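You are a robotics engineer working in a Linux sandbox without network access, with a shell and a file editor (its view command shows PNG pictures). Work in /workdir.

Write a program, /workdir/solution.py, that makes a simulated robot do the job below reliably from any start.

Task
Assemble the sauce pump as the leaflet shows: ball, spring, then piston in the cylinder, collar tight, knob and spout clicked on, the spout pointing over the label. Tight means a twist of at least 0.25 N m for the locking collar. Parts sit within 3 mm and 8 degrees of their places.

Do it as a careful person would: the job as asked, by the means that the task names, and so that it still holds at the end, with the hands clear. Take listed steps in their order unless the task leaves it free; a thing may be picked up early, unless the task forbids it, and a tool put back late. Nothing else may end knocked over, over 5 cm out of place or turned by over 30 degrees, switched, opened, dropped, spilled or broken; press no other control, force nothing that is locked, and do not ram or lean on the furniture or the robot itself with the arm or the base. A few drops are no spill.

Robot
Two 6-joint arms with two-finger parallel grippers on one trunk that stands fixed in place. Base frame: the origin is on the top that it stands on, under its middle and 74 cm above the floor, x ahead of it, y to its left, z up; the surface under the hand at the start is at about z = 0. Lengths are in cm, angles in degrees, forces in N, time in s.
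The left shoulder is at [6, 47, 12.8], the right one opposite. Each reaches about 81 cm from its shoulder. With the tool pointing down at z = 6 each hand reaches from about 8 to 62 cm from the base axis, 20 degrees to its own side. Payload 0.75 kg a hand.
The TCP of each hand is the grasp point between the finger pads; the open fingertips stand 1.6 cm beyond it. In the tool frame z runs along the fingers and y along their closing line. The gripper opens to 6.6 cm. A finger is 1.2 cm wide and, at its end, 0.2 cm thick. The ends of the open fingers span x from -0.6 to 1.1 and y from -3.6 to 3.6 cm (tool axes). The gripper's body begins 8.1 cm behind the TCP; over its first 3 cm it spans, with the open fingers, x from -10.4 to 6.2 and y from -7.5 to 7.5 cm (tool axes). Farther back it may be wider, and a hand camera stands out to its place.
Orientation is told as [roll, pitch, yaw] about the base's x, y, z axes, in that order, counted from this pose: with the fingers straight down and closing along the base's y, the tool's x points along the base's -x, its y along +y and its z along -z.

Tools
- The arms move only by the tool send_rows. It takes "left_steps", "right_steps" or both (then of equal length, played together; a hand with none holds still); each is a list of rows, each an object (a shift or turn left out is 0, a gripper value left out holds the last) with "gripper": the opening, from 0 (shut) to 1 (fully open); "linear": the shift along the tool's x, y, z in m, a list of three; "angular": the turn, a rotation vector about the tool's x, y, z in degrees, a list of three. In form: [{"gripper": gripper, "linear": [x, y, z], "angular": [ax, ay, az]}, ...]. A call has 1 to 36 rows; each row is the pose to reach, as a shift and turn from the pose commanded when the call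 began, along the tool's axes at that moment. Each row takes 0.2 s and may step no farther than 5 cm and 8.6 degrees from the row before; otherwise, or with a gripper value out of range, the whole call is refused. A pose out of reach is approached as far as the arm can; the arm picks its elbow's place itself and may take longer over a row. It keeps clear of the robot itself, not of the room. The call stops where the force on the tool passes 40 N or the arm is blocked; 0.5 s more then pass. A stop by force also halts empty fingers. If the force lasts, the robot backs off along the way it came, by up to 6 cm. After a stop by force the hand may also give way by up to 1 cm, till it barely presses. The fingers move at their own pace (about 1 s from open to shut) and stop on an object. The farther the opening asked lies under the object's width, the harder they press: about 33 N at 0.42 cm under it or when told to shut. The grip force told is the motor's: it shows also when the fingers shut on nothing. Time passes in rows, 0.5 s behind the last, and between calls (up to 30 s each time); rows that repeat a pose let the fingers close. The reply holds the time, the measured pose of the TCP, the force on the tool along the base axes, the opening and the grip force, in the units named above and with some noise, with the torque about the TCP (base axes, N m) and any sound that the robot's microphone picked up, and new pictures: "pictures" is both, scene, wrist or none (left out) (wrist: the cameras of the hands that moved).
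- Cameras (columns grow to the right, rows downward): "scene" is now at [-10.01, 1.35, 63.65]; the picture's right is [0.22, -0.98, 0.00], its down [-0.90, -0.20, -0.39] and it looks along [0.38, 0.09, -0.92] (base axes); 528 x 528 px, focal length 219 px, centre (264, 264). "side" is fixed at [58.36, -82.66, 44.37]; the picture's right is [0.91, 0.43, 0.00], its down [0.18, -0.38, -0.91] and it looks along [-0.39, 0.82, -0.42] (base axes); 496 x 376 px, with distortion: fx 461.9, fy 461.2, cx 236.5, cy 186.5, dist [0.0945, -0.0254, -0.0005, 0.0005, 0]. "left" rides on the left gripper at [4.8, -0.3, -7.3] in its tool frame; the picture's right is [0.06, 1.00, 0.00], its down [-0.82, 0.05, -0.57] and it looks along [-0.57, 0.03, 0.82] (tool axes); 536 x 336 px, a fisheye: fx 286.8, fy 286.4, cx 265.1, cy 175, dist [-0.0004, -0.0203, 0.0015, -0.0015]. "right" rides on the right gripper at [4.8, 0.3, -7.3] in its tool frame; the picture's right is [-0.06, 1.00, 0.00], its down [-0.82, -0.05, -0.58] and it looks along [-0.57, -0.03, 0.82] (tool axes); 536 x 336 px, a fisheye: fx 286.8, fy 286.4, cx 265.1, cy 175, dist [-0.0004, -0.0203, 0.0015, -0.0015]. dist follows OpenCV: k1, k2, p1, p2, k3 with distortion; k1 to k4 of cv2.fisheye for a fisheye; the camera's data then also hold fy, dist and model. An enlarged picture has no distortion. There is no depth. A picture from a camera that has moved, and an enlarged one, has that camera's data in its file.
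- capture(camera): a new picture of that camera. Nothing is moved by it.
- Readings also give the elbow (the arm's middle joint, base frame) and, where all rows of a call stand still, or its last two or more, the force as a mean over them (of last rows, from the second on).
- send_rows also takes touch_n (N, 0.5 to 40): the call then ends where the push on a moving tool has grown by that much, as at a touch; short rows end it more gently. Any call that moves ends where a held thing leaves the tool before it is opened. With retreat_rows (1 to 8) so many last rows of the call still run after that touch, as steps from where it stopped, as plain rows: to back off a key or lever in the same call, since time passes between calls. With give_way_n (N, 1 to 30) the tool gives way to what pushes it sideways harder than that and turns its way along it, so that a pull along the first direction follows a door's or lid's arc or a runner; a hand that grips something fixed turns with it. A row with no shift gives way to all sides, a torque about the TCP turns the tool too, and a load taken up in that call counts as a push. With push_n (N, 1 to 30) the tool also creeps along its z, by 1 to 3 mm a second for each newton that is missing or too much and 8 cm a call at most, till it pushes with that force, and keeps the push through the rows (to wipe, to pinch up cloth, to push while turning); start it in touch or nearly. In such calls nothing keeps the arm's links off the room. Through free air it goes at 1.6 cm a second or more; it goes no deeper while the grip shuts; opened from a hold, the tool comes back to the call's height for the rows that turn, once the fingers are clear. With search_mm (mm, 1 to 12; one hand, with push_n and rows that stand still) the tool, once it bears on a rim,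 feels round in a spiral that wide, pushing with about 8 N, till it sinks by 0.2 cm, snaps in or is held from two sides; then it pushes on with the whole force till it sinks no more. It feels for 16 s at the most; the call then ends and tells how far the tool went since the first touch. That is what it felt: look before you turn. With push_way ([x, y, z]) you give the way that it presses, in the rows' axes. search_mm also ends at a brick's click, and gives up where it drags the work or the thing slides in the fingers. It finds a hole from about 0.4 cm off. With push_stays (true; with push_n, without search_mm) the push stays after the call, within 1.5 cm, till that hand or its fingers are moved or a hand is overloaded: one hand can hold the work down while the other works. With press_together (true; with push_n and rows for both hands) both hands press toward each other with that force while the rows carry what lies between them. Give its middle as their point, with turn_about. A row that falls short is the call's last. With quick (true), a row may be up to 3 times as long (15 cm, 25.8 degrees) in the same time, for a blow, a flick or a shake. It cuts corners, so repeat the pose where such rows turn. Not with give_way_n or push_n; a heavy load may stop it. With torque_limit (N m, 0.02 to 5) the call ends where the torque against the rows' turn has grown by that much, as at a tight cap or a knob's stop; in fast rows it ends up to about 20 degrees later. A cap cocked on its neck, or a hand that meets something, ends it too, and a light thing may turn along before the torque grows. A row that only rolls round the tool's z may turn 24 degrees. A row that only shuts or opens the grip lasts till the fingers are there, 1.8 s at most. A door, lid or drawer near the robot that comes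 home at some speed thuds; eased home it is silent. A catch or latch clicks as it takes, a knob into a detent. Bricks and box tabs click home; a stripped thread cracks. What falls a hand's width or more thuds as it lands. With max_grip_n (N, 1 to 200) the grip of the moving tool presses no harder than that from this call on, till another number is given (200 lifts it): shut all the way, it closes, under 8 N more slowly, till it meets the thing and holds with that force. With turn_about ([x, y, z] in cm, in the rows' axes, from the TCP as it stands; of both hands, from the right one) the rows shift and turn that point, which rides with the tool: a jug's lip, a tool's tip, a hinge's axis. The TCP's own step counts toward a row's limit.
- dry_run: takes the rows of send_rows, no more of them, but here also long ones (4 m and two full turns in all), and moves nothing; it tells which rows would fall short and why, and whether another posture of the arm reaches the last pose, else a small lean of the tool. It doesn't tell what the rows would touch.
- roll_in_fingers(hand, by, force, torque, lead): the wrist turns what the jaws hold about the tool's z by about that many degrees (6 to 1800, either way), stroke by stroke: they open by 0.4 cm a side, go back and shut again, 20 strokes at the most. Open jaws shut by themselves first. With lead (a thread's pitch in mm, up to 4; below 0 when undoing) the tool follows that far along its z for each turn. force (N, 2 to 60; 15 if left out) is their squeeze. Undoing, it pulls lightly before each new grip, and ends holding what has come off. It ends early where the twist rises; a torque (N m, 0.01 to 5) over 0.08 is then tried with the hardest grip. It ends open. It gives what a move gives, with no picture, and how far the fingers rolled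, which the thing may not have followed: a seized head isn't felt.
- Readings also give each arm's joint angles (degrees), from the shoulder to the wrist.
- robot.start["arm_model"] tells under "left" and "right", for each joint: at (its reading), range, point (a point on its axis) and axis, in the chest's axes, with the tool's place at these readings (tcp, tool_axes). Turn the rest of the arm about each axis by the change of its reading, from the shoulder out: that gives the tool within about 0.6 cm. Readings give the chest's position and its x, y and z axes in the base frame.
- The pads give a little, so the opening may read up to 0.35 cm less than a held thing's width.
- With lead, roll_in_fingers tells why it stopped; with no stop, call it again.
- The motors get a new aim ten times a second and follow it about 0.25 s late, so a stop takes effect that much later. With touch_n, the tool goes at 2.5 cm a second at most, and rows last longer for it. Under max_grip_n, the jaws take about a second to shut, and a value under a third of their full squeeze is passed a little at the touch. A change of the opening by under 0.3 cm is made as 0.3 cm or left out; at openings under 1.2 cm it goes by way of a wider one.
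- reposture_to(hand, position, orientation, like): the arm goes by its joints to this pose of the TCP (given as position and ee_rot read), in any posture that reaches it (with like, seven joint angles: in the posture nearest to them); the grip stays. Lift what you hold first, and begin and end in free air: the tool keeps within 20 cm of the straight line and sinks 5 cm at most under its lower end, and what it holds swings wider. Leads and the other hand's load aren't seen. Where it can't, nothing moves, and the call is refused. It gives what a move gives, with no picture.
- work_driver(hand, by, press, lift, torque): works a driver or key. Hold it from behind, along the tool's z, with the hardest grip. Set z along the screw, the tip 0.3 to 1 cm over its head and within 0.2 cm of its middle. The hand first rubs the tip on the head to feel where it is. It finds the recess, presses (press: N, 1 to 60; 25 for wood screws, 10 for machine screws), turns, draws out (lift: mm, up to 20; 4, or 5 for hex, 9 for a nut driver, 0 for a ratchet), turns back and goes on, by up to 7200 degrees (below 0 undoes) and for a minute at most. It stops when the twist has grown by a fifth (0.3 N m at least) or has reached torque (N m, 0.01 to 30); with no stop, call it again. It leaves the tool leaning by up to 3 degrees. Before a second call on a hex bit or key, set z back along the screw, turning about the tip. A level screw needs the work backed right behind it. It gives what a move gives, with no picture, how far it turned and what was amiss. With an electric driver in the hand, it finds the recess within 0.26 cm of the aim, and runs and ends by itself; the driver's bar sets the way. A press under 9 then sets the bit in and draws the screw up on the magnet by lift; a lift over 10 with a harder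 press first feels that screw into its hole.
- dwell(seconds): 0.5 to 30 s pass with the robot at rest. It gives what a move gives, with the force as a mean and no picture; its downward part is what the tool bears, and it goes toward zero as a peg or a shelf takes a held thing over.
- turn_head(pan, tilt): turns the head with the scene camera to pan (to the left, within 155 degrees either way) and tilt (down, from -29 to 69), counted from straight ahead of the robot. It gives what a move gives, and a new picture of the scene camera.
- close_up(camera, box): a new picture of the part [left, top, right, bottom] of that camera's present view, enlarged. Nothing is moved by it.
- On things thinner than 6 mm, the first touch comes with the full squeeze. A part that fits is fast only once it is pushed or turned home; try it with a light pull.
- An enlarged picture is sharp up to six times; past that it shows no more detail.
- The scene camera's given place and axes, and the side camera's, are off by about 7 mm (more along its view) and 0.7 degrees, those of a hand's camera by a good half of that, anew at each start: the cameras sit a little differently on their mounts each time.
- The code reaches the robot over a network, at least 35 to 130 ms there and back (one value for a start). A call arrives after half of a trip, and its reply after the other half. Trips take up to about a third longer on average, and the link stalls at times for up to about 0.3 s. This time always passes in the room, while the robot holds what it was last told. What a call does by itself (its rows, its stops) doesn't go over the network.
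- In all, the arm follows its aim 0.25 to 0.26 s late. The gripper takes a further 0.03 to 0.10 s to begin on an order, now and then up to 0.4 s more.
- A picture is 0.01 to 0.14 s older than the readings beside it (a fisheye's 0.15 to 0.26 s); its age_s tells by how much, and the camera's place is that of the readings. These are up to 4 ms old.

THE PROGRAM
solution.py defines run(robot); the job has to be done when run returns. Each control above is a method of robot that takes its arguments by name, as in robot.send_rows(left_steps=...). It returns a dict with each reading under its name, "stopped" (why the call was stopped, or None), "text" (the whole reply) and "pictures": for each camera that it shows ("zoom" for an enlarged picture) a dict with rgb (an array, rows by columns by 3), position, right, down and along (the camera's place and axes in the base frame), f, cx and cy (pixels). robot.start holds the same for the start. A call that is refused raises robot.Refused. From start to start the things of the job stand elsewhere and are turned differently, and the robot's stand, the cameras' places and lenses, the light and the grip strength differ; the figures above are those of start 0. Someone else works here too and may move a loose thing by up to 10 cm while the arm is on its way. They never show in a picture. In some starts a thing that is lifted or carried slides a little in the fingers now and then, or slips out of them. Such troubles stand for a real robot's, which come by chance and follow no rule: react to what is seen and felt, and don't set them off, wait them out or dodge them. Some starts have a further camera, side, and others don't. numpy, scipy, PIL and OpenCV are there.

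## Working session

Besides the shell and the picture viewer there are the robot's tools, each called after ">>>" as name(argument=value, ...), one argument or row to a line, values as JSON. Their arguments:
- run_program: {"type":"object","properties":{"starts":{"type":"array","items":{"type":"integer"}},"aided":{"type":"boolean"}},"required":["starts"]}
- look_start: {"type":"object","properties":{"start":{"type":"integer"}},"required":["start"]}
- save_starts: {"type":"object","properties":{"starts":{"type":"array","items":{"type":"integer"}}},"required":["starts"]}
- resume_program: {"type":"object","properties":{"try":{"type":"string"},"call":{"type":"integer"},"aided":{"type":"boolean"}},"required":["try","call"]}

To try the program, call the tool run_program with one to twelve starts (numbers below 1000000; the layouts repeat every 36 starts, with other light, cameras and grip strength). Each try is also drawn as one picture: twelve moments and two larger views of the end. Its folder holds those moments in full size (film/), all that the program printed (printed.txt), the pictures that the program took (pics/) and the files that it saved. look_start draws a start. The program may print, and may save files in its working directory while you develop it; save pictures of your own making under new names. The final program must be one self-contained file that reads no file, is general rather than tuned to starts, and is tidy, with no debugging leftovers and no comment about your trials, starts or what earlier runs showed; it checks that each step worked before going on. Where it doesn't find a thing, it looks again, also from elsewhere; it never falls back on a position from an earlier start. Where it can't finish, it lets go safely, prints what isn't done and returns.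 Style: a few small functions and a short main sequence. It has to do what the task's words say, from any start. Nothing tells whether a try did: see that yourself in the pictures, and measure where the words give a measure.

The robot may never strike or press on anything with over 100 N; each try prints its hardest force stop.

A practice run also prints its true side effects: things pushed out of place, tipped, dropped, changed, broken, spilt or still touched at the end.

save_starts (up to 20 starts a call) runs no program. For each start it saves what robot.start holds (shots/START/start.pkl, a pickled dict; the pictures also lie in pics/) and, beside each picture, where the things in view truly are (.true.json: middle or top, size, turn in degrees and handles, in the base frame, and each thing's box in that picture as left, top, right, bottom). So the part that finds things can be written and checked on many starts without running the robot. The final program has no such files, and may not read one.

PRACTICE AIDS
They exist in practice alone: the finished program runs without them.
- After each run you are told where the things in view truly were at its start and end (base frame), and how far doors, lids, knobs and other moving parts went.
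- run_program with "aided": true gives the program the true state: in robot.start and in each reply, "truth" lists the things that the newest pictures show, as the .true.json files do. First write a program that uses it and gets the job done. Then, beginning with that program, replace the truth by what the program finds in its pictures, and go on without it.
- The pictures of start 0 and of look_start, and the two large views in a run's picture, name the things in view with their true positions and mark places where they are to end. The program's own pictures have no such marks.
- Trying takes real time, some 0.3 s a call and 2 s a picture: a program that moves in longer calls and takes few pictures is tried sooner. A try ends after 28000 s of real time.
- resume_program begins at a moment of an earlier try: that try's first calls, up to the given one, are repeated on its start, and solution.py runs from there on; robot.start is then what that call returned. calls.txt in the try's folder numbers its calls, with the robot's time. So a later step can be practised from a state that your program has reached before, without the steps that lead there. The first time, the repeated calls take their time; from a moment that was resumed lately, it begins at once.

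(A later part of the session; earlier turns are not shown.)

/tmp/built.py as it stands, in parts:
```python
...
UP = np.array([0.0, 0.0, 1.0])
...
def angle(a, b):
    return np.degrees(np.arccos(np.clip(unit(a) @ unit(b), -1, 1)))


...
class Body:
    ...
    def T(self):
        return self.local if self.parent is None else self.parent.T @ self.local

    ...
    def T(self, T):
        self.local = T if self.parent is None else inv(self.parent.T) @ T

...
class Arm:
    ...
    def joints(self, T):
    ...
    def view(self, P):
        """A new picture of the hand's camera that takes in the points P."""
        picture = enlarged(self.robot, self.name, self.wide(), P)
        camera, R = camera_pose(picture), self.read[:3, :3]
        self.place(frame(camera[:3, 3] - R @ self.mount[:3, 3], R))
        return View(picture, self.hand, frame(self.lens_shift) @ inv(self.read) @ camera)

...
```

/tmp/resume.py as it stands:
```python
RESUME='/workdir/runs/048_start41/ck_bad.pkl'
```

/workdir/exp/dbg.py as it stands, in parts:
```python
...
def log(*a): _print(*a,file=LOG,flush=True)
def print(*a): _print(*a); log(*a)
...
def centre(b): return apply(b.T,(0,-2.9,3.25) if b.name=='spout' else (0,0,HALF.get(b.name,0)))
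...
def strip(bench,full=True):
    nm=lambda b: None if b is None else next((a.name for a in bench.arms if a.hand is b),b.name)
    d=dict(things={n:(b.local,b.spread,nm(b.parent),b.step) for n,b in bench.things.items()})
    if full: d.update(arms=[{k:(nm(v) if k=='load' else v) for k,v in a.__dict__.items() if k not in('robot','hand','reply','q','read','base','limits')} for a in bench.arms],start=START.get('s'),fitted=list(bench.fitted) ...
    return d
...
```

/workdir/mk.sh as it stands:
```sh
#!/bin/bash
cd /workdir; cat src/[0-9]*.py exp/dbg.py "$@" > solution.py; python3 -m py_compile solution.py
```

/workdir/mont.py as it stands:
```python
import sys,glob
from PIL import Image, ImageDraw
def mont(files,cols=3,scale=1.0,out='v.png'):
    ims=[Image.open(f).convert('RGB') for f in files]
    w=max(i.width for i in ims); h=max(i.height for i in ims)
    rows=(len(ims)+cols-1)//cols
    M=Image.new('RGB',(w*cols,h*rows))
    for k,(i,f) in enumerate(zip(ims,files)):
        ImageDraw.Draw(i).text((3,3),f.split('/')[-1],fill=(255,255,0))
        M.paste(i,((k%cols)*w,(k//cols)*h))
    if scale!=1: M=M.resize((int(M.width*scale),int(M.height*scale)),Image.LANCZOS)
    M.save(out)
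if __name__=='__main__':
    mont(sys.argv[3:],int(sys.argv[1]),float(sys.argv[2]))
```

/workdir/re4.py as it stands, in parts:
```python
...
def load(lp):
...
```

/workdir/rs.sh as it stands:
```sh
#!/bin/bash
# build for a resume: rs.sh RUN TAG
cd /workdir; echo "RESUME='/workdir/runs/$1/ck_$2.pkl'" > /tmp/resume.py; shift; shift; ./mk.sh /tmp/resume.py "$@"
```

>>> run_program(
  starts=[40,41,59,60,61,62,63,64,66,67,68,69],
  aided=true,
)

```text
start 40: the program ran to its end; ended at 1030 s after 628 calls; force stops 0; side effects: none; picture: runs/050_start40/film.png
truly, at the start (base frame, cm): sauce pump stand middle [11.8, -26.0, 4.3], turned 19.0 degrees; sauce jar middle [19.0, -3.3, 4.3], turned -49.0 degrees; pump lid middle [40.8, -3.2, 1.6], turned 96.0 degrees; pump cylinder middle [42.9, -44.6, 5.4], turned 58.0 degrees; valve ball middle [28.5, -28.0, 2.8], turned -90.0 degrees; pump spring middle [42.2, -35.7, 2.4], turned -138.0 degrees; pump piston middle [36.1, -15.5, 3.9], turned -180.0 degrees; locking collar middle [26.6, 11.6, 1.4], turned -163.0 degrees; plunger knob middle [14.3, 20.0, 1.4], turned -99.0 degrees; pump spout middle [25.4, -53.6, 0.9], turned 65.0 degrees; leaflet middle [60.0, -27.3, 13.3], turned -90.0 degrees
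truly, at the end (base frame, cm): sauce pump stand middle [14.6, -28.1, 4.3], turned 22.0 degrees; sauce jar middle [14.7, -28.1, 5.7], turned 20.0 degrees; pump lid middle [14.8, -28.0, 10.9], turned 20.0 degrees; pump cylinder middle [14.1, -26.3, 8.2], turned 172.0 degrees; pump spring middle [14.1, -26.3, 7.6], turned -165.0 degrees; pump piston middle [14.2, -26.4, 13.9], turned -83.0 degrees; locking collar middle [14.2, -26.3, 12.8], turned -140.0 degrees; plunger knob middle [14.2, -26.4, 18.1], turned -106.0 degrees; pump spout middle [17.0, -34.1, 13.5], turned 20.0 degrees; tined rotor middle [31.0, 85.5, 6.1], turned -90.0 degrees
The pump is assembled.

start 41: the program ran to its end; ended at 1343 s after 755 calls; force stops 0; side effects: none; picture: runs/050_start41/film.png
truly, at the start (base frame, cm): sauce pump stand middle [22.0, 4.6, 4.3], turned -167.0 degrees; sauce jar middle [16.7, -21.2, 4.3], turned 157.0 degrees; pump lid middle [27.3, 24.3, 1.6], turned 114.0 degrees; pump cylinder middle [40.1, -22.4, 5.4], turned 5.0 degrees; valve ball middle [28.5, -28.0, 2.8], turned -90.0 degrees; pump spring middle [12.2, -35.4, 2.4], turned -23.0 degrees; pump piston middle [28.3, -7.3, 3.9], turned -35.0 degrees; locking collar middle [6.5, 32.1, 1.4], turned 85.0 degrees; plunger knob middle [34.6, 43.2, 1.4], turned 30.0 degrees; pump spout middle [25.8, -34.4, 1.4], turned 113.0 degrees; leaflet middle [54.1, -24.8, 13.3], turned -88.0 degrees
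truly, at the end (base frame, cm): sauce pump stand middle [22.0, 4.6, 4.3], turned -167.0 degrees; sauce jar middle [22.0, 4.5, 5.7], turned -169.0 degrees; pump lid middle [22.1, 4.5, 10.9], turned -170.0 degrees; pump cylinder middle [22.4, 2.8, 8.2], turned 56.0 degrees; valve ball middle [22.4, 2.8, 4.0], turned -22.0 degrees; pump spring middle [22.5, 2.8, 7.6], turned -119.0 degrees; pump piston middle [22.4, 2.8, 13.9], turned -37.0 degrees; locking collar middle [22.4, 2.8, 12.8], turned 160.0 degrees; plunger knob middle [22.4, 2.8, 18.1], turned -121.0 degrees; pump spout middle [20.9, 10.9, 13.5], turned -168.0 degrees; tined rotor middle [31.0, 85.5, 6.1], turned -90.0 degrees; leaflet middle [54.1, -24.8, 13.3], turned -88.0 degrees
Trouble: the lid is not where it was.
Trouble: the cylinder is not where it was.
Trouble: the spout is not where it was.
The pump is assembled.

start 59: the program ran to its end; ended at 1046 s after 606 calls; force stops 0; side effects: none; picture: runs/050_start59/film.png
truly, at the start (base frame, cm): sauce pump stand middle [28.6, 9.3, 4.3], turned 88.0 degrees; sauce jar middle [2.5, 16.6, 4.3], turned 19.0 degrees; pump lid middle [33.3, 39.3, 1.6], turned -145.0 degrees; pump cylinder middle [34.0, -8.3, 5.4], turned -150.0 degrees; valve ball middle [23.5, -13.0, 2.8], turned -90.0 degrees; pump spring middle [12.0, -23.2, 2.4], turned 97.0 degrees; pump piston middle [29.2, -41.4, 3.9], turned -158.0 degrees; locking collar middle [25.0, 54.4, 1.4], turned -8.0 degrees; plunger knob middle [44.1, 55.4, 1.4], turned 145.0 degrees; pump spout middle [12.8, -6.1, 0.9], turned 116.0 degrees; leaflet middle [50.9, -17.6, 13.3], turned -97.0 degrees
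truly, at the end (base frame, cm): sauce pump stand middle [28.6, 9.3, 4.3], turned 88.0 degrees; sauce jar middle [28.6, 9.3, 5.7], turned 87.0 degrees; pump lid middle [28.6, 9.3, 10.9], turned 86.0 degrees; pump cylinder middle [26.8, 9.4, 8.2], turned 176.0 degrees; valve ball middle [26.8, 9.4, 4.0], turned -87.0 degrees; pump spring middle [26.8, 9.4, 7.6], turned -3.0 degrees; pump piston middle [26.8, 9.5, 13.9], turned -35.0 degrees; locking collar middle [26.8, 9.5, 12.8], turned 71.0 degrees; plunger knob middle [26.8, 9.5, 18.1], turned 65.0 degrees; pump spout middle [35.1, 9.0, 13.5], turned 89.0 degrees
The pump is assembled.

start 60: the program ran to its end; ended at 987 s after 592 calls; force stops 0; side effects: none; picture: runs/050_start60/film.png
truly, at the start (base frame, cm): sauce pump stand middle [19.6, -3.2, 4.3], turned 131.0 degrees; sauce jar middle [36.2, 16.2, 4.3], turned -102.0 degrees; pump lid middle [29.6, 33.5, 1.6], turned -63.0 degrees; pump cylinder middle [35.1, -5.9, 5.4], turned 159.0 degrees; valve ball middle [28.5, -23.0, 2.8], turned -90.0 degrees; pump spring middle [19.0, -17.9, 2.4], turned -116.0 degrees; pump piston middle [37.8, -35.2, 3.9], turned 108.0 degrees; locking collar middle [13.0, 18.5, 1.4], turned -75.0 degrees; plunger knob middle [32.4, 46.1, 1.4], turned -174.0 degrees; pump spout middle [37.1, -24.0, 0.9], turned 101.0 degrees; leaflet middle [56.5, -28.0, 13.3], turned -96.0 degrees
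truly, at the end (base frame, cm): sauce pump stand middle [19.5, -3.2, 4.3], turned 130.0 degrees; sauce jar middle [19.5, -3.2, 5.7], turned 129.0 degrees; pump lid middle [19.6, -3.1, 10.9], turned 128.0 degrees; pump cylinder middle [18.2, -4.2, 8.2], turned -151.0 degrees; valve ball middle [18.2, -4.2, 4.0], turned -9.0 degrees; pump spring middle [18.1, -4.2, 7.6], turned -66.0 degrees; pump piston middle [18.1, -4.2, 13.9], turned -124.0 degrees; locking collar middle [18.1, -4.2, 12.8], turned -81.0 degrees; plunger knob middle [18.2, -4.2, 18.1], turned 137.0 degrees; pump spout middle [24.6, 1.0, 13.5], turned 130.0 degrees; tined rotor middle [31.0, 90.5, 6.1], turned -90.0 degrees; leaflet middle [56.5, -28.0, 13.3], turned -96.0 degrees
The pump is assembled.

start 61: the program ran to its end; ended at 953 s after 572 calls; force stops 0; side effects: none; picture: runs/050_start61/film.png
truly, at the start (base frame, cm): sauce pump stand middle [22.5, 8.2, 4.3], turned -125.0 degrees; sauce jar middle [41.6, 13.2, 4.3], turned -98.0 degrees; pump lid middle [44.0, 32.2, 1.6], turned -60.0 degrees; pump cylinder middle [22.5, -33.7, 5.4], turned 166.0 degrees; valve ball middle [28.5, -18.0, 2.8], turned -90.0 degrees; pump spring middle [46.0, -3.7, 2.4], turned 164.0 degrees; pump piston middle [36.9, -16.9, 3.9], turned 58.0 degrees; locking collar middle [27.2, 46.8, 1.4], turned 167.0 degrees; plunger knob middle [24.4, 38.9, 1.4], turned 63.0 degrees; pump spout middle [37.3, -28.8, 0.9], turned -90.0 degrees; leaflet middle [60.8, -19.1, 13.3], turned -89.0 degrees
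truly, at the end (base frame, cm): sauce pump stand middle [22.5, 8.2, 4.3], turned -125.0 degrees; sauce jar middle [22.4, 8.2, 5.7], turned -126.0 degrees; pump lid middle [22.4, 8.2, 10.9], turned -126.0 degrees; pump cylinder middle [23.8, 7.2, 8.2], turned 145.0 degrees; valve ball middle [23.8, 7.2, 4.0], turned -38.0 degrees; pump spring middle [23.9, 7.2, 7.6], turned -149.0 degrees; pump piston middle [23.8, 7.2, 13.9], turned 157.0 degrees; locking collar middle [23.8, 7.2, 12.8], turned -90.0 degrees; plunger knob middle [23.7, 7.2, 18.1], turned -2.0 degrees; pump spout middle [17.2, 12.1, 13.5], turned -127.0 degrees; tined rotor middle [31.0, 95.5, 6.1], turned -90.0 degrees
The pump is assembled.

start 62: the program ran to its end; ended at 1013 s after 596 calls; force stops 0; side effects: none; picture: runs/050_start62/film.png
truly, at the start (base frame, cm): sauce pump stand middle [27.1, 12.3, 4.3], turned -92.0 degrees; sauce jar middle [39.0, -5.2, 4.3], turned -180.0 degrees; pump lid middle [10.5, 29.4, 1.6], turned -96.0 degrees; pump cylinder middle [8.8, -23.8, 5.4], turned -134.0 degrees; valve ball middle [28.5, -18.0, 2.8], turned -90.0 degrees; pump spring middle [39.5, 10.5, 2.4], turned -41.0 degrees; pump piston middle [34.2, -34.5, 3.9], turned 157.0 degrees; locking collar middle [31.8, 39.1, 1.4], turned -85.0 degrees; plunger knob middle [21.5, 44.8, 1.4], turned 166.0 degrees; pump spout middle [10.7, -30.6, 0.9], turned 45.0 degrees; leaflet middle [59.1, -19.6, 13.3], turned -83.0 degrees
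truly, at the end (base frame, cm): sauce pump stand middle [27.1, 12.3, 4.3], turned -92.0 degrees; sauce jar middle [27.3, 12.2, 5.7], turned -93.0 degrees; pump lid middle [27.3, 12.3, 10.9], turned -94.0 degrees; pump cylinder middle [29.1, 12.2, 8.2], turned 145.0 degrees; valve ball middle [29.1, 12.2, 4.0], turned -76.0 degrees; pump spring middle [29.1, 12.2, 7.6], turned 55.0 degrees; pump piston middle [29.1, 12.1, 13.9], turned 143.0 degrees; locking collar middle [29.1, 12.1, 12.8], turned -150.0 degrees; plunger knob middle [29.1, 12.0, 18.1], turned 179.0 degrees; pump spout middle [20.8, 12.9, 13.5], turned -97.0 degrees; tined rotor middle [31.0, 95.5, 6.1], turned -90.0 degrees
The pump is assembled.

start 63: the program ran to its end; ended at 1057 s after 639 calls; force stops 0; side effects: none; picture: runs/050_start63/film.png
truly, at the start (base frame, cm): sauce pump stand middle [19.0, 25.8, 4.3], turned -94.0 degrees; sauce jar middle [36.4, 20.0, 4.3], turned 10.0 degrees; pump lid middle [47.3, 48.6, 1.6], turned -118.0 degrees; pump cylinder middle [25.4, 1.0, 5.4], turned -111.0 degrees; valve ball middle [28.5, -18.0, 2.8], turned -90.0 degrees; pump spring middle [39.3, -2.3, 2.4], turned 50.0 degrees; pump piston middle [29.1, -44.6, 3.9], turned -114.0 degrees; locking collar middle [28.6, 43.9, 1.4], turned -82.0 degrees; plunger knob middle [15.7, 9.3, 1.4], turned -44.0 degrees; pump spout middle [18.3, -14.9, 0.9], turned 35.0 degrees; leaflet middle [56.8, -17.4, 13.3], turned -83.0 degrees
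truly, at the end (base frame, cm): sauce pump stand middle [21.6, 19.0, 4.3], turned -94.0 degrees; sauce jar middle [21.6, 19.0, 5.7], turned 84.0 degrees; pump lid middle [21.7, 18.9, 10.9], turned -97.0 degrees; pump cylinder middle [23.5, 18.7, 8.2], turned -88.0 degrees; valve ball middle [23.5, 18.7, 4.0], turned -56.0 degrees; pump spring middle [23.6, 18.7, 7.6], turned 25.0 degrees; pump piston middle [23.4, 18.7, 13.9], turned -114.0 degrees; locking collar middle [23.5, 18.7, 12.8], turned 156.0 degrees; plunger knob middle [23.3, 18.7, 18.1], turned 43.0 degrees; pump spout middle [15.2, 19.7, 13.5], turned -97.0 degrees; tined rotor middle [31.0, 95.5, 6.1], turned -90.0 degrees
Trouble: the jar is not where it was.
The pump is assembled.

start 64: the program ran to its end; ended at 1065 s after 596 calls; force stops 0; side effects: none; picture: runs/050_start64/film.png
truly, at the start (base frame, cm): sauce pump stand middle [34.8, 10.5, 4.3], turned 118.0 degrees; sauce jar middle [23.9, 55.1, 4.3], turned 112.0 degrees; pump lid middle [23.3, 34.6, 1.6], turned -98.0 degrees; pump cylinder middle [36.8, -30.9, 5.4], turned 119.0 degrees; valve ball middle [28.5, -18.0, 2.8], turned -90.0 degrees; pump spring middle [35.8, -8.3, 2.4], turned -118.0 degrees; pump piston middle [10.7, -14.6, 3.9], turned -141.0 degrees; locking collar middle [36.6, 34.0, 1.4], turned 138.0 degrees; plunger knob middle [48.7, 43.1, 1.4], turned -124.0 degrees; pump spout middle [29.7, -42.8, 0.9], turned 167.0 degrees; leaflet middle [55.7, -22.4, 13.3], turned -75.0 degrees
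truly, at the end (base frame, cm): sauce pump stand middle [34.8, 10.6, 4.3], turned 117.0 degrees; sauce jar middle [34.7, 10.5, 5.7], turned 115.0 degrees; pump lid middle [34.6, 10.5, 10.9], turned 114.0 degrees; pump cylinder middle [33.0, 9.8, 8.2], turned 119.0 degrees; valve ball middle [33.0, 9.8, 4.0], turned -38.0 degrees; pump spring middle [33.0, 9.9, 7.6], turned -109.0 degrees; pump piston middle [33.0, 9.7, 13.9], turned 146.0 degrees; locking collar middle [33.0, 9.8, 12.8], turned 105.0 degrees; plunger knob middle [33.0, 9.7, 18.1], turned 172.0 degrees; pump spout middle [40.6, 13.2, 13.5], turned 115.0 degrees; tined rotor middle [31.0, 95.5, 6.1], turned -90.0 degrees
The pump is assembled.

start 66: the program ran to its end; ended at 1060 s after 606 calls; force stops 0; side effects: none; picture: runs/050_start66/film.png
truly, at the start (base frame, cm): sauce pump stand middle [24.5, -2.0, 4.3], turned -137.0 degrees; sauce jar middle [34.0, 21.8, 4.3], turned -21.0 degrees; pump lid middle [51.2, 22.2, 1.6], turned -175.0 degrees; pump cylinder middle [45.6, 5.7, 5.4], turned -69.0 degrees; valve ball middle [28.5, -28.0, 2.8], turned -90.0 degrees; pump spring middle [34.6, -50.4, 2.4], turned 176.0 degrees; pump piston middle [34.0, -15.7, 3.9], turned 164.0 degrees; locking collar middle [11.6, 20.0, 1.4], turned 72.0 degrees; plunger knob middle [20.2, 43.3, 1.4], turned -40.0 degrees; pump spout middle [33.6, -37.5, 0.9], turned 20.0 degrees; leaflet middle [55.4, -31.3, 13.3], turned -95.0 degrees
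truly, at the end (base frame, cm): sauce pump stand middle [24.5, -2.0, 4.3], turned -137.0 degrees; sauce jar middle [24.5, -2.0, 5.7], turned 41.0 degrees; pump lid middle [24.6, -2.1, 10.9], turned -140.0 degrees; pump cylinder middle [25.8, -3.4, 8.2], turned -102.0 degrees; valve ball middle [25.8, -3.4, 4.0], turned -66.0 degrees; pump spring middle [25.8, -3.4, 7.6], turned -100.0 degrees; pump piston middle [25.8, -3.5, 13.9], turned -170.0 degrees; locking collar middle [25.7, -3.5, 12.8], turned 130.0 degrees; plunger knob middle [25.7, -3.5, 18.1], turned 32.0 degrees; pump spout middle [20.3, 2.9, 13.5], turned -139.0 degrees; tined rotor middle [31.0, 85.5, 6.1], turned -90.0 degrees; leaflet middle [55.4, -31.3, 13.3], turned -95.0 degrees
The pump is assembled.

start 67: the program ran to its end; ended at 1137 s after 659 calls; force stops 0; side effects: none; picture: runs/050_start67/film.png
truly, at the start (base frame, cm): sauce pump stand middle [16.6, -6.6, 4.3], turned 108.0 degrees; sauce jar middle [24.6, 13.0, 4.3], turned 127.0 degrees; pump lid middle [19.7, 33.3, 1.6], turned -159.0 degrees; pump cylinder middle [26.5, -53.4, 5.4], turned 1.0 degrees; valve ball middle [28.5, -28.0, 2.8], turned -90.0 degrees; pump spring middle [37.9, -25.0, 2.4], turned 12.0 degrees; pump piston middle [21.3, -21.4, 3.9], turned -93.0 degrees; locking collar middle [55.2, 16.0, 1.4], turned -24.0 degrees; plunger knob middle [46.9, 37.2, 1.4], turned -114.0 degrees; pump spout middle [36.8, -40.2, 0.9], turned -56.0 degrees; leaflet middle [55.7, -20.0, 13.3], turned -83.0 degrees
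truly, at the end (base frame, cm): sauce pump stand middle [22.4, -5.1, 4.3], turned 107.0 degrees; sauce jar middle [22.3, -5.2, 5.7], turned 106.0 degrees; pump lid middle [22.2, -5.3, 10.9], turned 104.0 degrees; pump cylinder middle [20.4, -5.7, 8.2], turned 162.0 degrees; valve ball middle [20.4, -5.7, 4.0], turned -85.0 degrees; pump spring middle [20.4, -5.7, 7.6], turned 25.0 degrees; pump piston middle [20.4, -5.7, 13.9], turned -33.0 degrees; locking collar middle [20.5, -5.7, 12.8], turned -146.0 degrees; plunger knob middle [20.4, -5.6, 18.1], turned 112.0 degrees; pump spout middle [28.5, -3.6, 13.5], turned 106.0 degrees; tined rotor middle [31.0, 85.5, 6.1], turned -90.0 degrees
The pump is assembled.

start 68: the program ran to its end; ended at 1133 s after 683 calls; force stops 0; side effects: none; picture: runs/050_start68/film.png
truly, at the start (base frame, cm): sauce pump stand middle [22.5, -7.0, 4.3], turned 17.0 degrees; sauce jar middle [39.6, 11.1, 4.3], turned 84.0 degrees; pump lid middle [22.6, 11.9, 1.6], turned -152.0 degrees; pump cylinder middle [38.2, -46.3, 5.4], turned -31.0 degrees; valve ball middle [28.5, -28.0, 2.8], turned -90.0 degrees; pump spring middle [33.4, 0.4, 2.4], turned -150.0 degrees; pump piston middle [12.0, -9.8, 3.9], turned -18.0 degrees; locking collar middle [30.6, 33.2, 1.4], turned -81.0 degrees; plunger knob middle [37.9, 45.8, 1.4], turned 36.0 degrees; pump spout middle [35.6, -29.2, 0.9], turned -150.0 degrees; leaflet middle [58.0, -22.3, 13.3], turned -93.0 degrees
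truly, at the end (base frame, cm): sauce pump stand middle [22.5, -7.0, 4.3], turned 17.0 degrees; sauce jar middle [22.5, -7.0, 5.7], turned 15.0 degrees; pump lid middle [22.5, -7.0, 10.9], turned 13.0 degrees; pump cylinder middle [22.2, -5.3, 8.2], turned 58.0 degrees; valve ball middle [22.2, -5.3, 4.0], turned -61.0 degrees; pump spring middle [22.2, -5.2, 7.6], turned 162.0 degrees; pump piston middle [22.2, -5.3, 13.9], turned -107.0 degrees; locking collar middle [22.1, -5.2, 12.8], turned 81.0 degrees; plunger knob middle [22.1, -5.3, 18.1], turned -128.0 degrees; pump spout middle [24.1, -13.3, 13.5], turned 15.0 degrees; tined rotor middle [31.0, 85.5, 6.1], turned -90.0 degrees
Trouble: the left arm was stopped: stopped in row 4 (left hand): the held thing left the tool; the commanded pose is now the measured one.
The pump is assembled.

start 69: the program ran to its end; ended at 1215 s after 684 calls; force stops 1, the hardest at 40 N; side effects: none; picture: runs/050_start69/film.png
truly, at the start (base frame, cm): sauce pump stand middle [36.2, -12.1, 4.3], turned 66.0 degrees; sauce jar middle [42.0, 15.8, 4.3], turned 13.0 degrees; pump lid middle [14.4, 4.9, 1.6], turned -18.0 degrees; pump cylinder middle [20.9, -35.5, 5.4], turned -74.0 degrees; valve ball middle [28.5, -28.0, 2.8], turned -90.0 degrees; pump spring middle [18.7, -6.4, 2.4], turned 44.0 degrees; pump piston middle [24.9, -42.5, 3.9], turned -45.0 degrees; locking collar middle [20.5, 40.5, 1.4], turned -23.0 degrees; plunger knob middle [56.6, 19.4, 1.4], turned -146.0 degrees; pump spout middle [35.6, -32.7, 0.9], turned -148.0 degrees; leaflet middle [58.3, -26.5, 13.3], turned -84.0 degrees
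truly, at the end (base frame, cm): sauce pump stand middle [36.2, -12.1, 4.3], turned 66.0 degrees; sauce jar middle [36.0, -12.1, 5.7], turned 64.0 degrees; pump lid middle [36.0, -12.1, 10.9], turned 63.0 degrees; pump cylinder middle [34.4, -11.3, 8.2], turned -89.0 degrees; valve ball middle [34.4, -11.3, 4.0], turned -85.0 degrees; pump spring middle [34.3, -11.4, 7.6], turned -44.0 degrees; pump piston middle [34.4, -11.2, 13.9], turned 119.0 degrees; locking collar middle [34.4, -11.3, 12.8], turned 149.0 degrees; plunger knob middle [34.4, -11.2, 18.1], turned 129.0 degrees; pump spout middle [41.8, -15.0, 13.5], turned 65.0 degrees; tined rotor middle [31.0, 85.5, 6.1], turned -90.0 degrees
Trouble: the left arm was stopped: stopped in row 2 (left hand): the force on the tool passed its limit at 40 N (the readings are from after the stop); the commanded pose is now the measured one.
Trouble: the piston is not where it was.
The pump is assembled.
```

```bash
cd /workdir; for d in runs/050_start*; do echo $d $(grep FINAL $d/log.txt); done; grep -n -B14 "^Trouble: the left arm was stopped" runs/050_start69/log.txt | cut -c1-260 | grep -v "File\|\^\^\|raise\|Traceback"; grep -n -B22 "^Trouble: the left arm was stopped" runs/050_start69/log.txt | head -8 | cut -c1-260;  grep -n "FAIL\|pick \|survey #" runs/050_start69/log.txt runs/050_start41/log.txt | cut -c1-330
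```

```text
runs/050_start40 FINAL ball[ 0.1 -0.3 0. ]y-0t0 piston[ 0.3 -0.1 0. ]y-0t0 collar[0.3 0. 0. ]y-0t0 knob[ 0.3 -0.1 0. ]y-0t0
runs/050_start41 FINAL spout[-0.3 0.1 -0. ]y-1t0
runs/050_start59 FINAL
runs/050_start60 FINAL
runs/050_start61 FINAL knob[ 0.1 -0.2 0. ]y0t1
runs/050_start62 FINAL knob[ 0.2 0.2 -0. ]y-0t1 spout[-0.4 0.2 -0. ]y-5t0
runs/050_start63 FINAL spring[ 0.2 0.2 -0. ]y0t1 spout[-0.3 0.1 -0. ]y-3t0
runs/050_start64 FINAL spout[-0.3 0.2 0. ]y-2t0
runs/050_start66 FINAL spout[-0.3 0.1 0. ]y-2t0
runs/050_start67 FINAL lid[-0.1 0.2 0. ]y-3t0 cylinder[0. 0.3 0. ]y0t0 ball[0. 0.3 0. ]y0t0 spring[0. 0.3 0. ]y-0t1 piston[0. 0.3 0. ]y-0t1 knob[0.1 0.3 0. ]y0t1 spout[-0.3 0.2 0. ]y-1t0
runs/050_start68 FINAL lid[ 0. -0. 0.]y-4t0 spout[-0.3 0. 0. ]y-2t0
runs/050_start69 FINAL spring[-0.1 0.2 0. ]y-0t0 spout[-0.4 0.2 0. ]y-1t0
123- look15 #129 insert l ok hand[ 0.06  0.03  0.06 -0.24 -0.41  0.13] jar:0.52/198[ 0.87 -0.54 -0.  ]t0/0 stand:0.57/169[ 0.8  -0.48 -0.05]t0/0 lid:0.75/243[ 0.72 -0.39  0.11]t1/1
124-   ! 130 send_rows {'stopped': 'stopped in row 2 (left hand): the force on the tool passed its limit at 40 N (the readings are from after the stop)'}
125-    #130 l insert.move rows2 miss[ 0.12 -1.24 -2.05  2.05  0.56  0.21] p[ 35.37 -12.66  13.28] F[-12.1, 23.8, -7.1] w3.7
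131-    self.follow(self.line(T))
135-<run_path>.Trouble: the left arm was stopped: stopped in row 2 (left hand): the force on the tool passed its limit at 40 N (the readings are from after the stop); the commanded pose is now the measured one
136-
137:Trouble: the left arm was stopped: stopped in row 2 (left hand): the force on the tool passed its limit at 40 N (the readings are from after the stop); the commanded pose is now the measured one.
115-    #120 l close_on.move rows1 miss[-0.   -0.05  0.05 -0.06  0.2   0.24] p[16.05  6.28  3.31] F[2.2, -1.0, 4.7] w5.83
116-    #121 l close_on.move rows1 miss[ 0.02 -0.03 -0.01 -0.37 -0.17 -0.11] p[15.95  6.24  3.  ] F[1.4, -2.3, 4.2] w5.83
117-    #122 l grip {'max_grip_n': 200} moved[-0.02  0.03 -0.14  0.2  -0.02  0.  ] z2.86 F[-0.5, 4.2, 3.8] Mz0.18 w3.7
118-    #123 l lift.move rows2 miss[-0.08  0.13 -0.31  0.67  0.3  -0.26] p[15.85  6.4   5.55] F[0.0, 1.0, -9.7] w3.7
119-    #124 l travel.travel rows14 miss[ 0.04  0.13  0.01  0.24 -0.25  0.16] p[21.23 -0.29 15.02] F[-6.1, 12.0, -6.1] w3.7
120-    #125 l travel.travel rows14 miss[ 0.   -0.03 -0.3   0.4   0.15 -0.3 ] p[27.32 -6.91 18.88] F[-9.4, 17.9, -9.0] w3.7
121-    #126 l travel.travel rows14 miss[ 0.14 -0.02 -0.46  0.72  0.4   0.17] p[ 32.86 -11.24  23.18] F[-10.7, 23.9, -11.4] w3.7
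122-    #127 l travel.travel rows9 miss[ 0.13 -0.01  0.23 -0.07 -0.13  0.18] p[ 35.42 -13.45  15.45] F[1.5, -2.7, 2.8] w3.7
runs/050_start69/log.txt:9:  survey # 17 leaflet:0.74 rack:0.53 jar:0.45[ 1.1 -0.6 -0. ] lid:0.74[ 1.1 -0.3 -0. ] stand:0.37[ 0.8 -0.5 -0.1] knob:0.72[ 1.2 -0.6 -0. ] collar:0.67[ 1.4 -0.6  0. ] cylinder:0.64[ 0.7 -0.2 -0. ] spring:0.69[ 1.  -0.4 -0.2] ball:0.59[ 0.8 -0.3  0. ] spout:0.62[ 0.9 -0.4 -0. ] piston:0.31[ 0.1 -1.   0
runs/050_start69/log.txt:44:  pick jar left seat cost 4.9 w0.3 lean 40 [-25.  32.  90. -49.  42.  87.]
runs/050_start69/log.txt:104:  pick lid left seat cost 4.7 w3.74 lean 30 [-63.  32.  96. -36.  58. 113.]
runs/050_start69/log.txt:148:  survey # 148 leaflet:0.75 rack:0.53 stand:0.37[ 0.8 -0.5 -0.1] knob:0.70[ 1.3 -0.6 -0. ] collar:0.69[ 1.4 -0.6 -0. ] cylinder:0.64[ 0.7 -0.2 -0. ] spring:0.72[ 1.  -0.4 -0.2] ball:0.59[ 0.8 -0.3  0. ] spout:0.60[ 0.9 -0.4 -0. ] piston:0.28[ 0.1 -1.   0. ]
runs/050_start69/log.txt:183:  pick cylinder right seat cost 2.4 w3.6 lean 0 [ 39. -17. 128.  -1.  68. -27.]
runs/050_start69/log.txt:246:  pick ball right seat cost 4.8 w1.6 lean 0 [ 41.  12. 117.  -1.  50.   5.]
runs/050_start69/log.txt:281:  pick spring right seat cost 3.0 w2.0 lean 10 [ 70.  28.  93.   9.  52. -62.]
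runs/050_start69/log.txt:324:  pick piston right seat cost 2.3 w0.98 lean 0 [ 12. -13. 134.  -1.  59. -84.]
runs/050_start69/log.txt:331: look34 #326 close_on r FAIL hand[-0.09 -0.01 -0.02 -0.    0.    0.  ] piston:0.31/96[ 0.11 -1.05  0.  ]t0/0 rack:0.71/112
runs/050_start69/log.txt:353:  survey # 343 leaflet:0.74 rack:0.59 stand:0.37[ 0.9 -0.6 -0.1] knob:0.71[ 1.3 -0.6 -0. ] collar:0.68[ 1.4 -0.6 -0. ] spout:0.61[ 0.9 -0.4 -0. ] piston:0.55[ 0.7 -0.2  0. ]
runs/050_start69/log.txt:354:  pick piston right seat cost 2.7 w0.98 lean 0 [ 13. -12. 133.  -1.  58. 127.]
runs/050_start69/log.txt:403:  pick collar left seat cost 6.0 w5.0 lean 40 [ -47.   17.  127.   19.   73. -161.]
runs/050_start69/log.txt:537:  pick knob left seat cost 3.0 w4.0 lean 40 [-39.  49.  70.  47.  45. -82.]
runs/050_start69/log.txt:591:  pick spout right table cost 30.9 w1.88 lean 3 [ 31.  23. 106.  -1.  53.  -6.]
runs/050_start69/log.txt:625:  pick spout left hand cost 12.2 w1.88 lean 3 [-67.  43.  74.  -3.  65. -64.]
runs/050_start41/log.txt:9:  survey # 17 leaflet:0.62 rack:0.55 jar:0.39[-0.5  0.5 -0. ] lid:0.73[-0.6  0.3 -0.1] stand:0.47[-0.6  0.3 -0.1] knob:0.74[-0.8  0.2 -0. ] collar:0.65[-0.6  0.  -0. ] spring:0.67[-0.2  0.5 -0.2] piston:0.64[-0.5  0.5 -0. ] ball:0.45[-0.4  0.6 -0. ] spout:0.40[-0.9  1.2  1.8] cylinder:0.41[-2.5  1.5  0
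runs/050_start41/log.txt:27: look3 #37 get_bearings r FAIL hand[-0.09  0.09 -0.03  0.   -0.    0.  ] jar:0.22/431[-0.51  0.39 -0.  ]t0/0
runs/050_start41/log.txt:53:  pick jar right seat cost 3.7 w0.3 lean 20 [ 58.  -5. 130.   1.  35. -16.]
runs/050_start41/log.txt:106:  pick lid left seat cost 2.9 w3.74 lean 0 [-50.  16. 115.   1.  51.   2.]
runs/050_start41/log.txt:118: look15 #123 close_on l FAIL hand[ 0.05 -0.01 -0.   -0.   -0.   -0.  ] lid:0.11/211[-8.68  2.   -0.05]t0/0
runs/050_start41/log.txt:141:  survey # 141 leaflet:0.85 rack:0.78 stand:0.47[-0.5  0.3 -0.1] knob:0.74[-0.8  0.2 -0.1] collar:0.65[-0.6  0.  -0. ] spring:0.69[-0.2  0.5 -0.2] piston:0.60[-0.5  0.5 -0. ] ball:0.43[-0.4  0.6 -0. ] spout:0.41[-0.9  1.2  1.8] cylinder:0.43[-2.4  1.5  0.3] lid:0.75[-0.6  0.4 -0. ]
runs/050_start41/log.txt:142:  pick lid left seat cost 2.7 w3.74 lean 0 [-43.  26.  98.   1.  56.  37.]
runs/050_start41/log.txt:180:  pick cylinder right hand cost 13.0 w2.84 lean 16 [  34.   33.   81.   11.   75. -129.]
runs/050_start41/log.txt:189: look21 #187 close_on r FAIL hand[-0.06  0.16 -0.03 -0.01  0.01 -0.  ] cylinder:0.17/219[-2.42  1.47  0.28]t151/0
runs/050_start41/log.txt:213:  survey # 206 leaflet:0.86 rack:0.78 stand:0.47[-0.6  0.4 -0.1] knob:0.74[-0.8  0.2 -0.1] collar:0.67[-0.6  0.  -0. ] spring:0.67[-0.2  0.5 -0.2] piston:0.58[-0.5  0.5 -0. ] ball:0.43[-0.4  0.6 -0. ] spout:0.42[-0.9  1.2  1.8] cylinder:0.46[-2.8  1.6  0.2]
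runs/050_start41/log.txt:227:  pick cylinder right seat cost 3.0 w3.6 lean 21 [ 35.  16.  98.   3.  46. -23.]
runs/050_start41/log.txt:290:  pick ball right seat cost 5.5 w1.6 lean 0 [ 43.  13. 115.  -4.  51.  -6.]
runs/050_start41/log.txt:324:  pick spring right seat cost 6.0 w2.0 lean 30 [ 63.   7. 129.  -3.  75.  -1.]
runs/050_start41/log.txt:368:  pick piston right seat cost 1.3 w0.98 lean 20 [ 56.  29.  88.  15.  52. -63.]
runs/050_start41/log.txt:413:  pick collar left seat cost 6.7 w5.0 lean 40 [-68.  19. 126. -13.  75. -11.]
runs/050_start41/log.txt:537:  pick knob left seat cost 0.9 w4.0 lean 10 [-14.  11. 123.  14.  43. -66.]
runs/050_start41/log.txt:599:  pick spout right table cost 46.2 w1.06 lean 4 [ 41.  -5. 134.  -6.  47. -23.]
runs/050_start41/log.txt:631:  pick spout left seat cost 3.7 w1.06 lean 10 [-42.  50.  52.  -9.  80. -82.]
runs/050_start41/log.txt:643: look58 #634 close_on l FAIL hand[-0.07 -0.13 -0.03 -0.    0.   -0.  ] spout:0.27/159[-0.59  1.27  2.35]t0/97
runs/050_start41/log.txt:668:  survey # 654 leaflet:0.89 rack:0.82 stand:0.47[-0.5  0.3 -0.1] spout:0.38[-0.6  0.4 -0.1]
runs/050_start41/log.txt:681:  pick spout right hand cost 15.4 w1.88 lean 33 [61. 66. 37. -6. 44. -2.]
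```

```bash
cd /workdir && python3 - <<'EOF'
import pickle,numpy as np
np.set_printoptions(precision=1,suppress=True,linewidth=170)
J=pickle.load(open('runs/050_start69/joints.pkl','rb'))
for j in J:
    if 124<=j['n']<=133 or 148<j['n']<160: print(j['n'],j['arm'],j['who'],'q0',j['q0'],'goal',j['path'][-1],'cmd',j['cmd'][-1],'q',j['q'],j['clock'])
EOF
sed -n 149,162p runs/050_start69/log.txt | cut -c1-200; ls runs/050_start69/pics | sed -n 60,75p | tr '\n' ' '; python3 mont.py 2 0.9 runs/050_start69/look015.jpg runs/050_start69/head015.jpg
```

```text
124 left travel q0 [-63.7  29.5  93.9 -33.2  61.8 108.9] goal [-63.8  28.7  74.9 -25.6  64.2  84. ] cmd [-63.8  30.7  74.8 -25.5  64.4  84. ] q [-63.8  28.5  75.  -25.3  64.2  83.7] 237.7
125 left travel q0 [-63.8  28.5  75.  -25.3  64.2  83.7] goal [-63.9  39.   50.6 -15.8  67.1  52.3] cmd [-63.9  39.1  50.6 -15.6  67.1  52.1] q [-63.9  39.5  50.3 -16.   67.5  52.5] 241.1
126 left travel q0 [-63.9  39.5  50.3 -16.   67.5  52.5] goal [-64.   49.4  26.4  -6.   70.1  20.6] cmd [-64.   49.7  26.2  -6.   70.3  20.6] q [-63.9  50.3  25.2  -6.1  71.1  20.4] 244.5
127 left travel q0 [-63.9  50.3  25.2  -6.1  71.1  20.4] goal [-64.1  62.8  16.   -1.8  71.4   7. ] cmd [-64.1  63.4  15.3  -1.8  71.9   6.9] q [-64.   63.4  14.5  -1.7  72.2   6.8] 247.2
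130 left move q0 [-64.   62.7  15.9  -1.7  71.5   6.8] goal [-62.9  54.1  32.4  -3.7  63.8   9.2] cmd [-62.6  51.9  32.4  -3.8  63.8   9.4] q [-63.6  60.8  23.2  -2.7  68.3   8. ] 249.0
132 right move q0 [-25.8 -11.   95.2   0.1  95.4  89.6] goal [-26.   -9.2  84.1   0.1 104.8  89.5] cmd [-26.   -8.1  83.3   0.1 104.9  89.5] q [-25.9  -8.5  83.7   0.2 104.8  89.4] 251.2
133 right move q0 [-25.9  -8.5  83.7   0.2 104.8  89.4] goal [-25.9  -6.8  76.3   0.3 110.5  89.5] cmd [-25.9  -6.4  76.1   0.3 110.5  89.5] q [-26.1  -6.6  76.3   0.2 110.3  89.2] 252.5
149 left travel q0 [ 26.1 -10.4  95.2  -0.7  95.    8.7] goal [ 7.3  2.9 79.1 -1.2 89.8  8.5] cmd [ 7.3  4.  78.4 -1.2 89.3  8.5] q [ 7.2  2.7 79.3 -0.6 89.9  8. ] 281.8
150 left travel q0 [ 7.2  2.7 79.3 -0.6 89.9  8. ] goal [-11.5  16.1  62.9  -1.6  84.6   8.3] cmd [-11.5  16.2  62.9  -1.6  84.6   8.3] q [-11.6  16.4  62.4  -1.3  84.9   8.3] 285.2
151 left travel q0 [-11.6  16.4  62.4  -1.3  84.9   8.3] goal [-30.3  29.3  46.7  -2.1  79.4   8.1] cmd [-30.3  29.6  46.4  -2.1  79.4   8.1] q [-30.5  29.7  46.9  -1.5  79.4   8.1] 288.6
152 left travel q0 [-30.5  29.7  46.9  -1.5  79.4   8.1] goal [-49.1  42.6  30.5  -2.6  74.2   7.9] cmd [-49.2  42.9  30.5  -2.6  74.2   7.9] q [-49.4  44.1  28.6  -2.1  75.5   7.9] 292.1
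153 left travel q0 [-49.4  44.1  28.6  -2.1  75.5   7.9] goal [-63.8  62.   17.8  -2.9  70.1   7.8] cmd [-64.   62.9  17.1  -2.9  70.1   7.8] q [-64.2  63.9  15.4  -2.3  70.7   7.8] 295.7
156 left move q0 [-64.2  63.4  16.3  -2.3  70.2   7.8] goal [-63.   57.   26.9  -3.1  68.6   9. ] cmd [-62.9  55.5  26.9  -3.1  68.6   9. ] q [-62.9  58.5  25.6  -2.9  69.    9.1] 297.4
157 left move q0 [-62.9  58.5  25.6  -2.9  69.    9.1] goal [-63.   57.   26.9  -3.2  68.6   9. ] cmd [-63.   57.   26.9  -3.2  68.6   8.8] q [-62.9  56.8  27.2  -3.5  68.7   9.2] 298.3
158 left move q0 [-62.9  56.8  27.2  -3.5  68.7   9.2] goal [-63.   56.8  28.2  -3.2  67.5   9.1] cmd [-63.2  56.7  28.4  -3.2  67.5   9.1] q [-62.9  56.6  28.2  -3.2  67.7   8.9] 299.1
159 left lower q0 [-62.9  56.6  28.2  -3.2  67.7   8.9] goal [-63.   56.7  28.6  -3.2  67.2   9.1] cmd [-63.   59.1  28.6  -3.2  67.2   9.3] q [-63.1  56.8  28.4  -3.   67.4   8.9] 300.0
    #149 l travel.travel rows14 miss[-0.19  0.09 -0.1   0.45  0.39  0.4 ] p[40.8  50.69 27.74] F[-10.2, -1.1, -9.1] w3.7
    #150 l travel.travel rows14 miss[ 0.09 -0.    0.04  0.36  0.07 -0.05] p[49.7  37.39 28.83] F[-13.3, 3.5, -11.8] w3.7
    #151 l travel.travel rows14 miss[ 0.08 -0.01 -0.38  0.68  0.07 -0.02] p[51.88 19.57 28.16] F[-14.9, 8.7, -11.6] w3.7
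    #152 l travel.travel rows14 miss[ 0.06 -0.3  -0.49  0.94  0.16 -0.23] p[45.65  0.35 26.71] F[-15.3, 17.6, -12.3] w3.7
    #153 l travel.travel rows14 miss[-0.02 -0.47 -0.63  0.23 -0.57 -0.27] p[ 35.22 -13.89  14.53] F[-11.6, 23.4, -8.2] w3.7
 look16 #155 insert l ok hand[-0.04  0.02  0.19 -0.37  0.12  0.03] jar:0.54/196[ 0.86 -0.54 -0.  ]t0/0 stand:0.53/149[ 0.78 -0.5  -0.05]t0/0 lid:0.77/251[ 0.62 -0.38  0.2 ]t3/3
    #156 l insert.move rows2 miss[ 0.25 -0.15 -0.94  0.71  0.03 -0.03] p[ 35.49 -11.62  14.2 ] F[14.4, -26.8, 1.7] w3.7
    #157 l insert.move rows1 miss[-0.08  0.08 -0.08  0.08  0.39 -0.11] p[ 35.16 -11.38  15.05] F[13.9, -27.8, 1.5] w3.7
    #158 l insert.move rows1 miss[ 0.06  0.11  0.21 -0.02  0.07  0.24] p[ 35.3  -11.35  14.85] F[14.1, -27.3, 1.9] w3.7
    #159 l insert.lower rows1 miss[-0.11 -0.03  0.02  0.11  0.02  0.09] p[ 35.13 -11.5   14.52] F[-5.3, 10.6, -1.6] w3.7
    #160 l insert.lower rows1 miss[-0.04 -0.13 -0.21 -0.12 -0.24 -0.11] p[ 35.2  -11.59  13.96] F[14.5, -27.9, 2.2] w3.7
    #161 l insert.lower rows1 miss[ 0.13 -0.02 -0.08 -0.12 -0.24 -0.01] p[ 35.37 -11.48  13.56] F[15.0, -29.3, 1.4] w3.7
 look17 #163 insert l ok hand[-0.01  0.07 -0.13  0.11 -0.04 -0.09] lid:0.70/254[ 0.68 -0.48  0.15]t0/1 jar:0.49/108[ 0.85 -0.53  0.  ]t0/0 stand:0.55/278[ 0.77 -0.47 -0.05]t0/0
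    #164 l insert.move rows1 miss[ 0.17  0.    0.49 -0.43 -0.1   0.06] p[ 35.4  -11.46  13.73] F[-8.7, 19.2, -5.7] w3.7
132_zoom.png 138_left.json 138_left.png 140_left.json 140_left.png 154_left.json 154_left.png 155_zoom.json 155_zoom.png 169_zoom.json 169_zoom.png 170_zoom.json 170_zoom.png 171_zoom.json 171_zoom.png 172_zoom.json 
```

View /workdir/v.png

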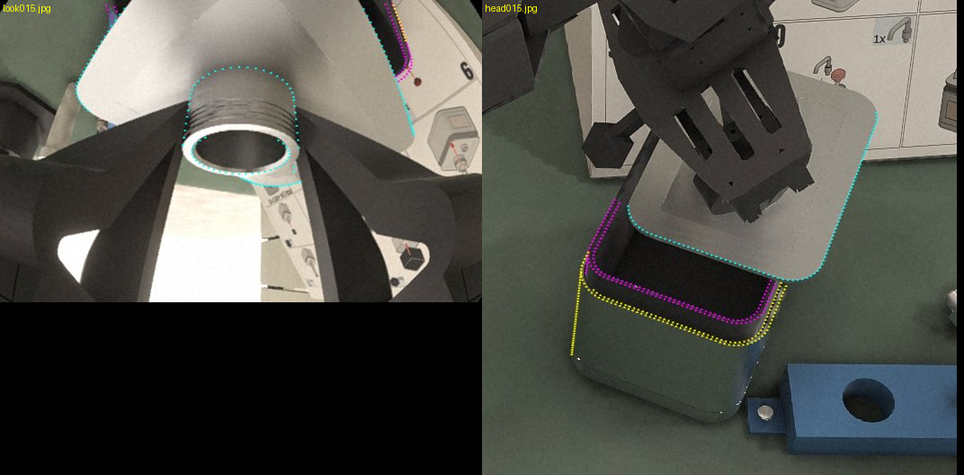

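```bash
cd /workdir && cat >> exp/dbg.py <<'EOF'
_lar=look_all_round; _carve=carve
def carve(finders,body):
    LAST['finders']=finders; KEEP['f']=finders; KEEP['m']=[f.view.mount.T.copy() for f in finders]; return _carve(finders,body)
KEEP={}
def look_all_round(bench,part):
    KEEP.clear(); T0=part.T.copy(); pre=strip(bench,False); r=_lar(bench,part); tr=bench.robot.truth; n=bench.robot.n
    if KEEP:
        vs=[]
        for f,m in zip(KEEP['f'],KEEP['m']):
            pic=dict(f.view.picture); pic['rgb']=cv2.imencode('.jpg',f.view.rgb,[1,97])[1]; vs.append(dict(pic=pic,T=m,doubt=f.view.mount.spread,local=f.view.local,w=bench.arms[0].width))
        pickle.dump(dict(pre=pre,name=part.name,views=vs,truth=dict(tr)),open(f'round{n:03d}.pkl','wb'))
    log(f'  all_round #{n} {part.name} {r} views {len(KEEP.get("f",[]))}',f'{centre(part)-tr[part.name]["centre"]}t{angle(part.T[:3,2],UP):.0f}/{tr[part.name]["tilt"]}' if part.name in tr else '')
    return r
EOF
cat > /tmp/x.py <<'EOF'
_pk=pick
def pick(bench,part,choice): raise SystemExit
_r2=run
def run(robot):
    try: _r2(robot)
    except SystemExit: pass
EOF
grep "==" runs/050_start41/log.txt | head -5 | cut -c1-60; ./rs.sh 050_start41 put_in_lid /tmp/x.py
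```

```text
== get_ready True call 59 pics 20 clock 150.5 cpu 62
== bring_near True call 59 pics 20 clock 150.5 cpu 62
== put_in_jar True call 111 pics 27 clock 217.2 cpu 68 jar[2
== put_in_lid True call 178 pics 44 clock 314.9 cpu 77 lid[2
== put_in_cylinder True call 286 pics 65 clock 480.5 cpu 110
```

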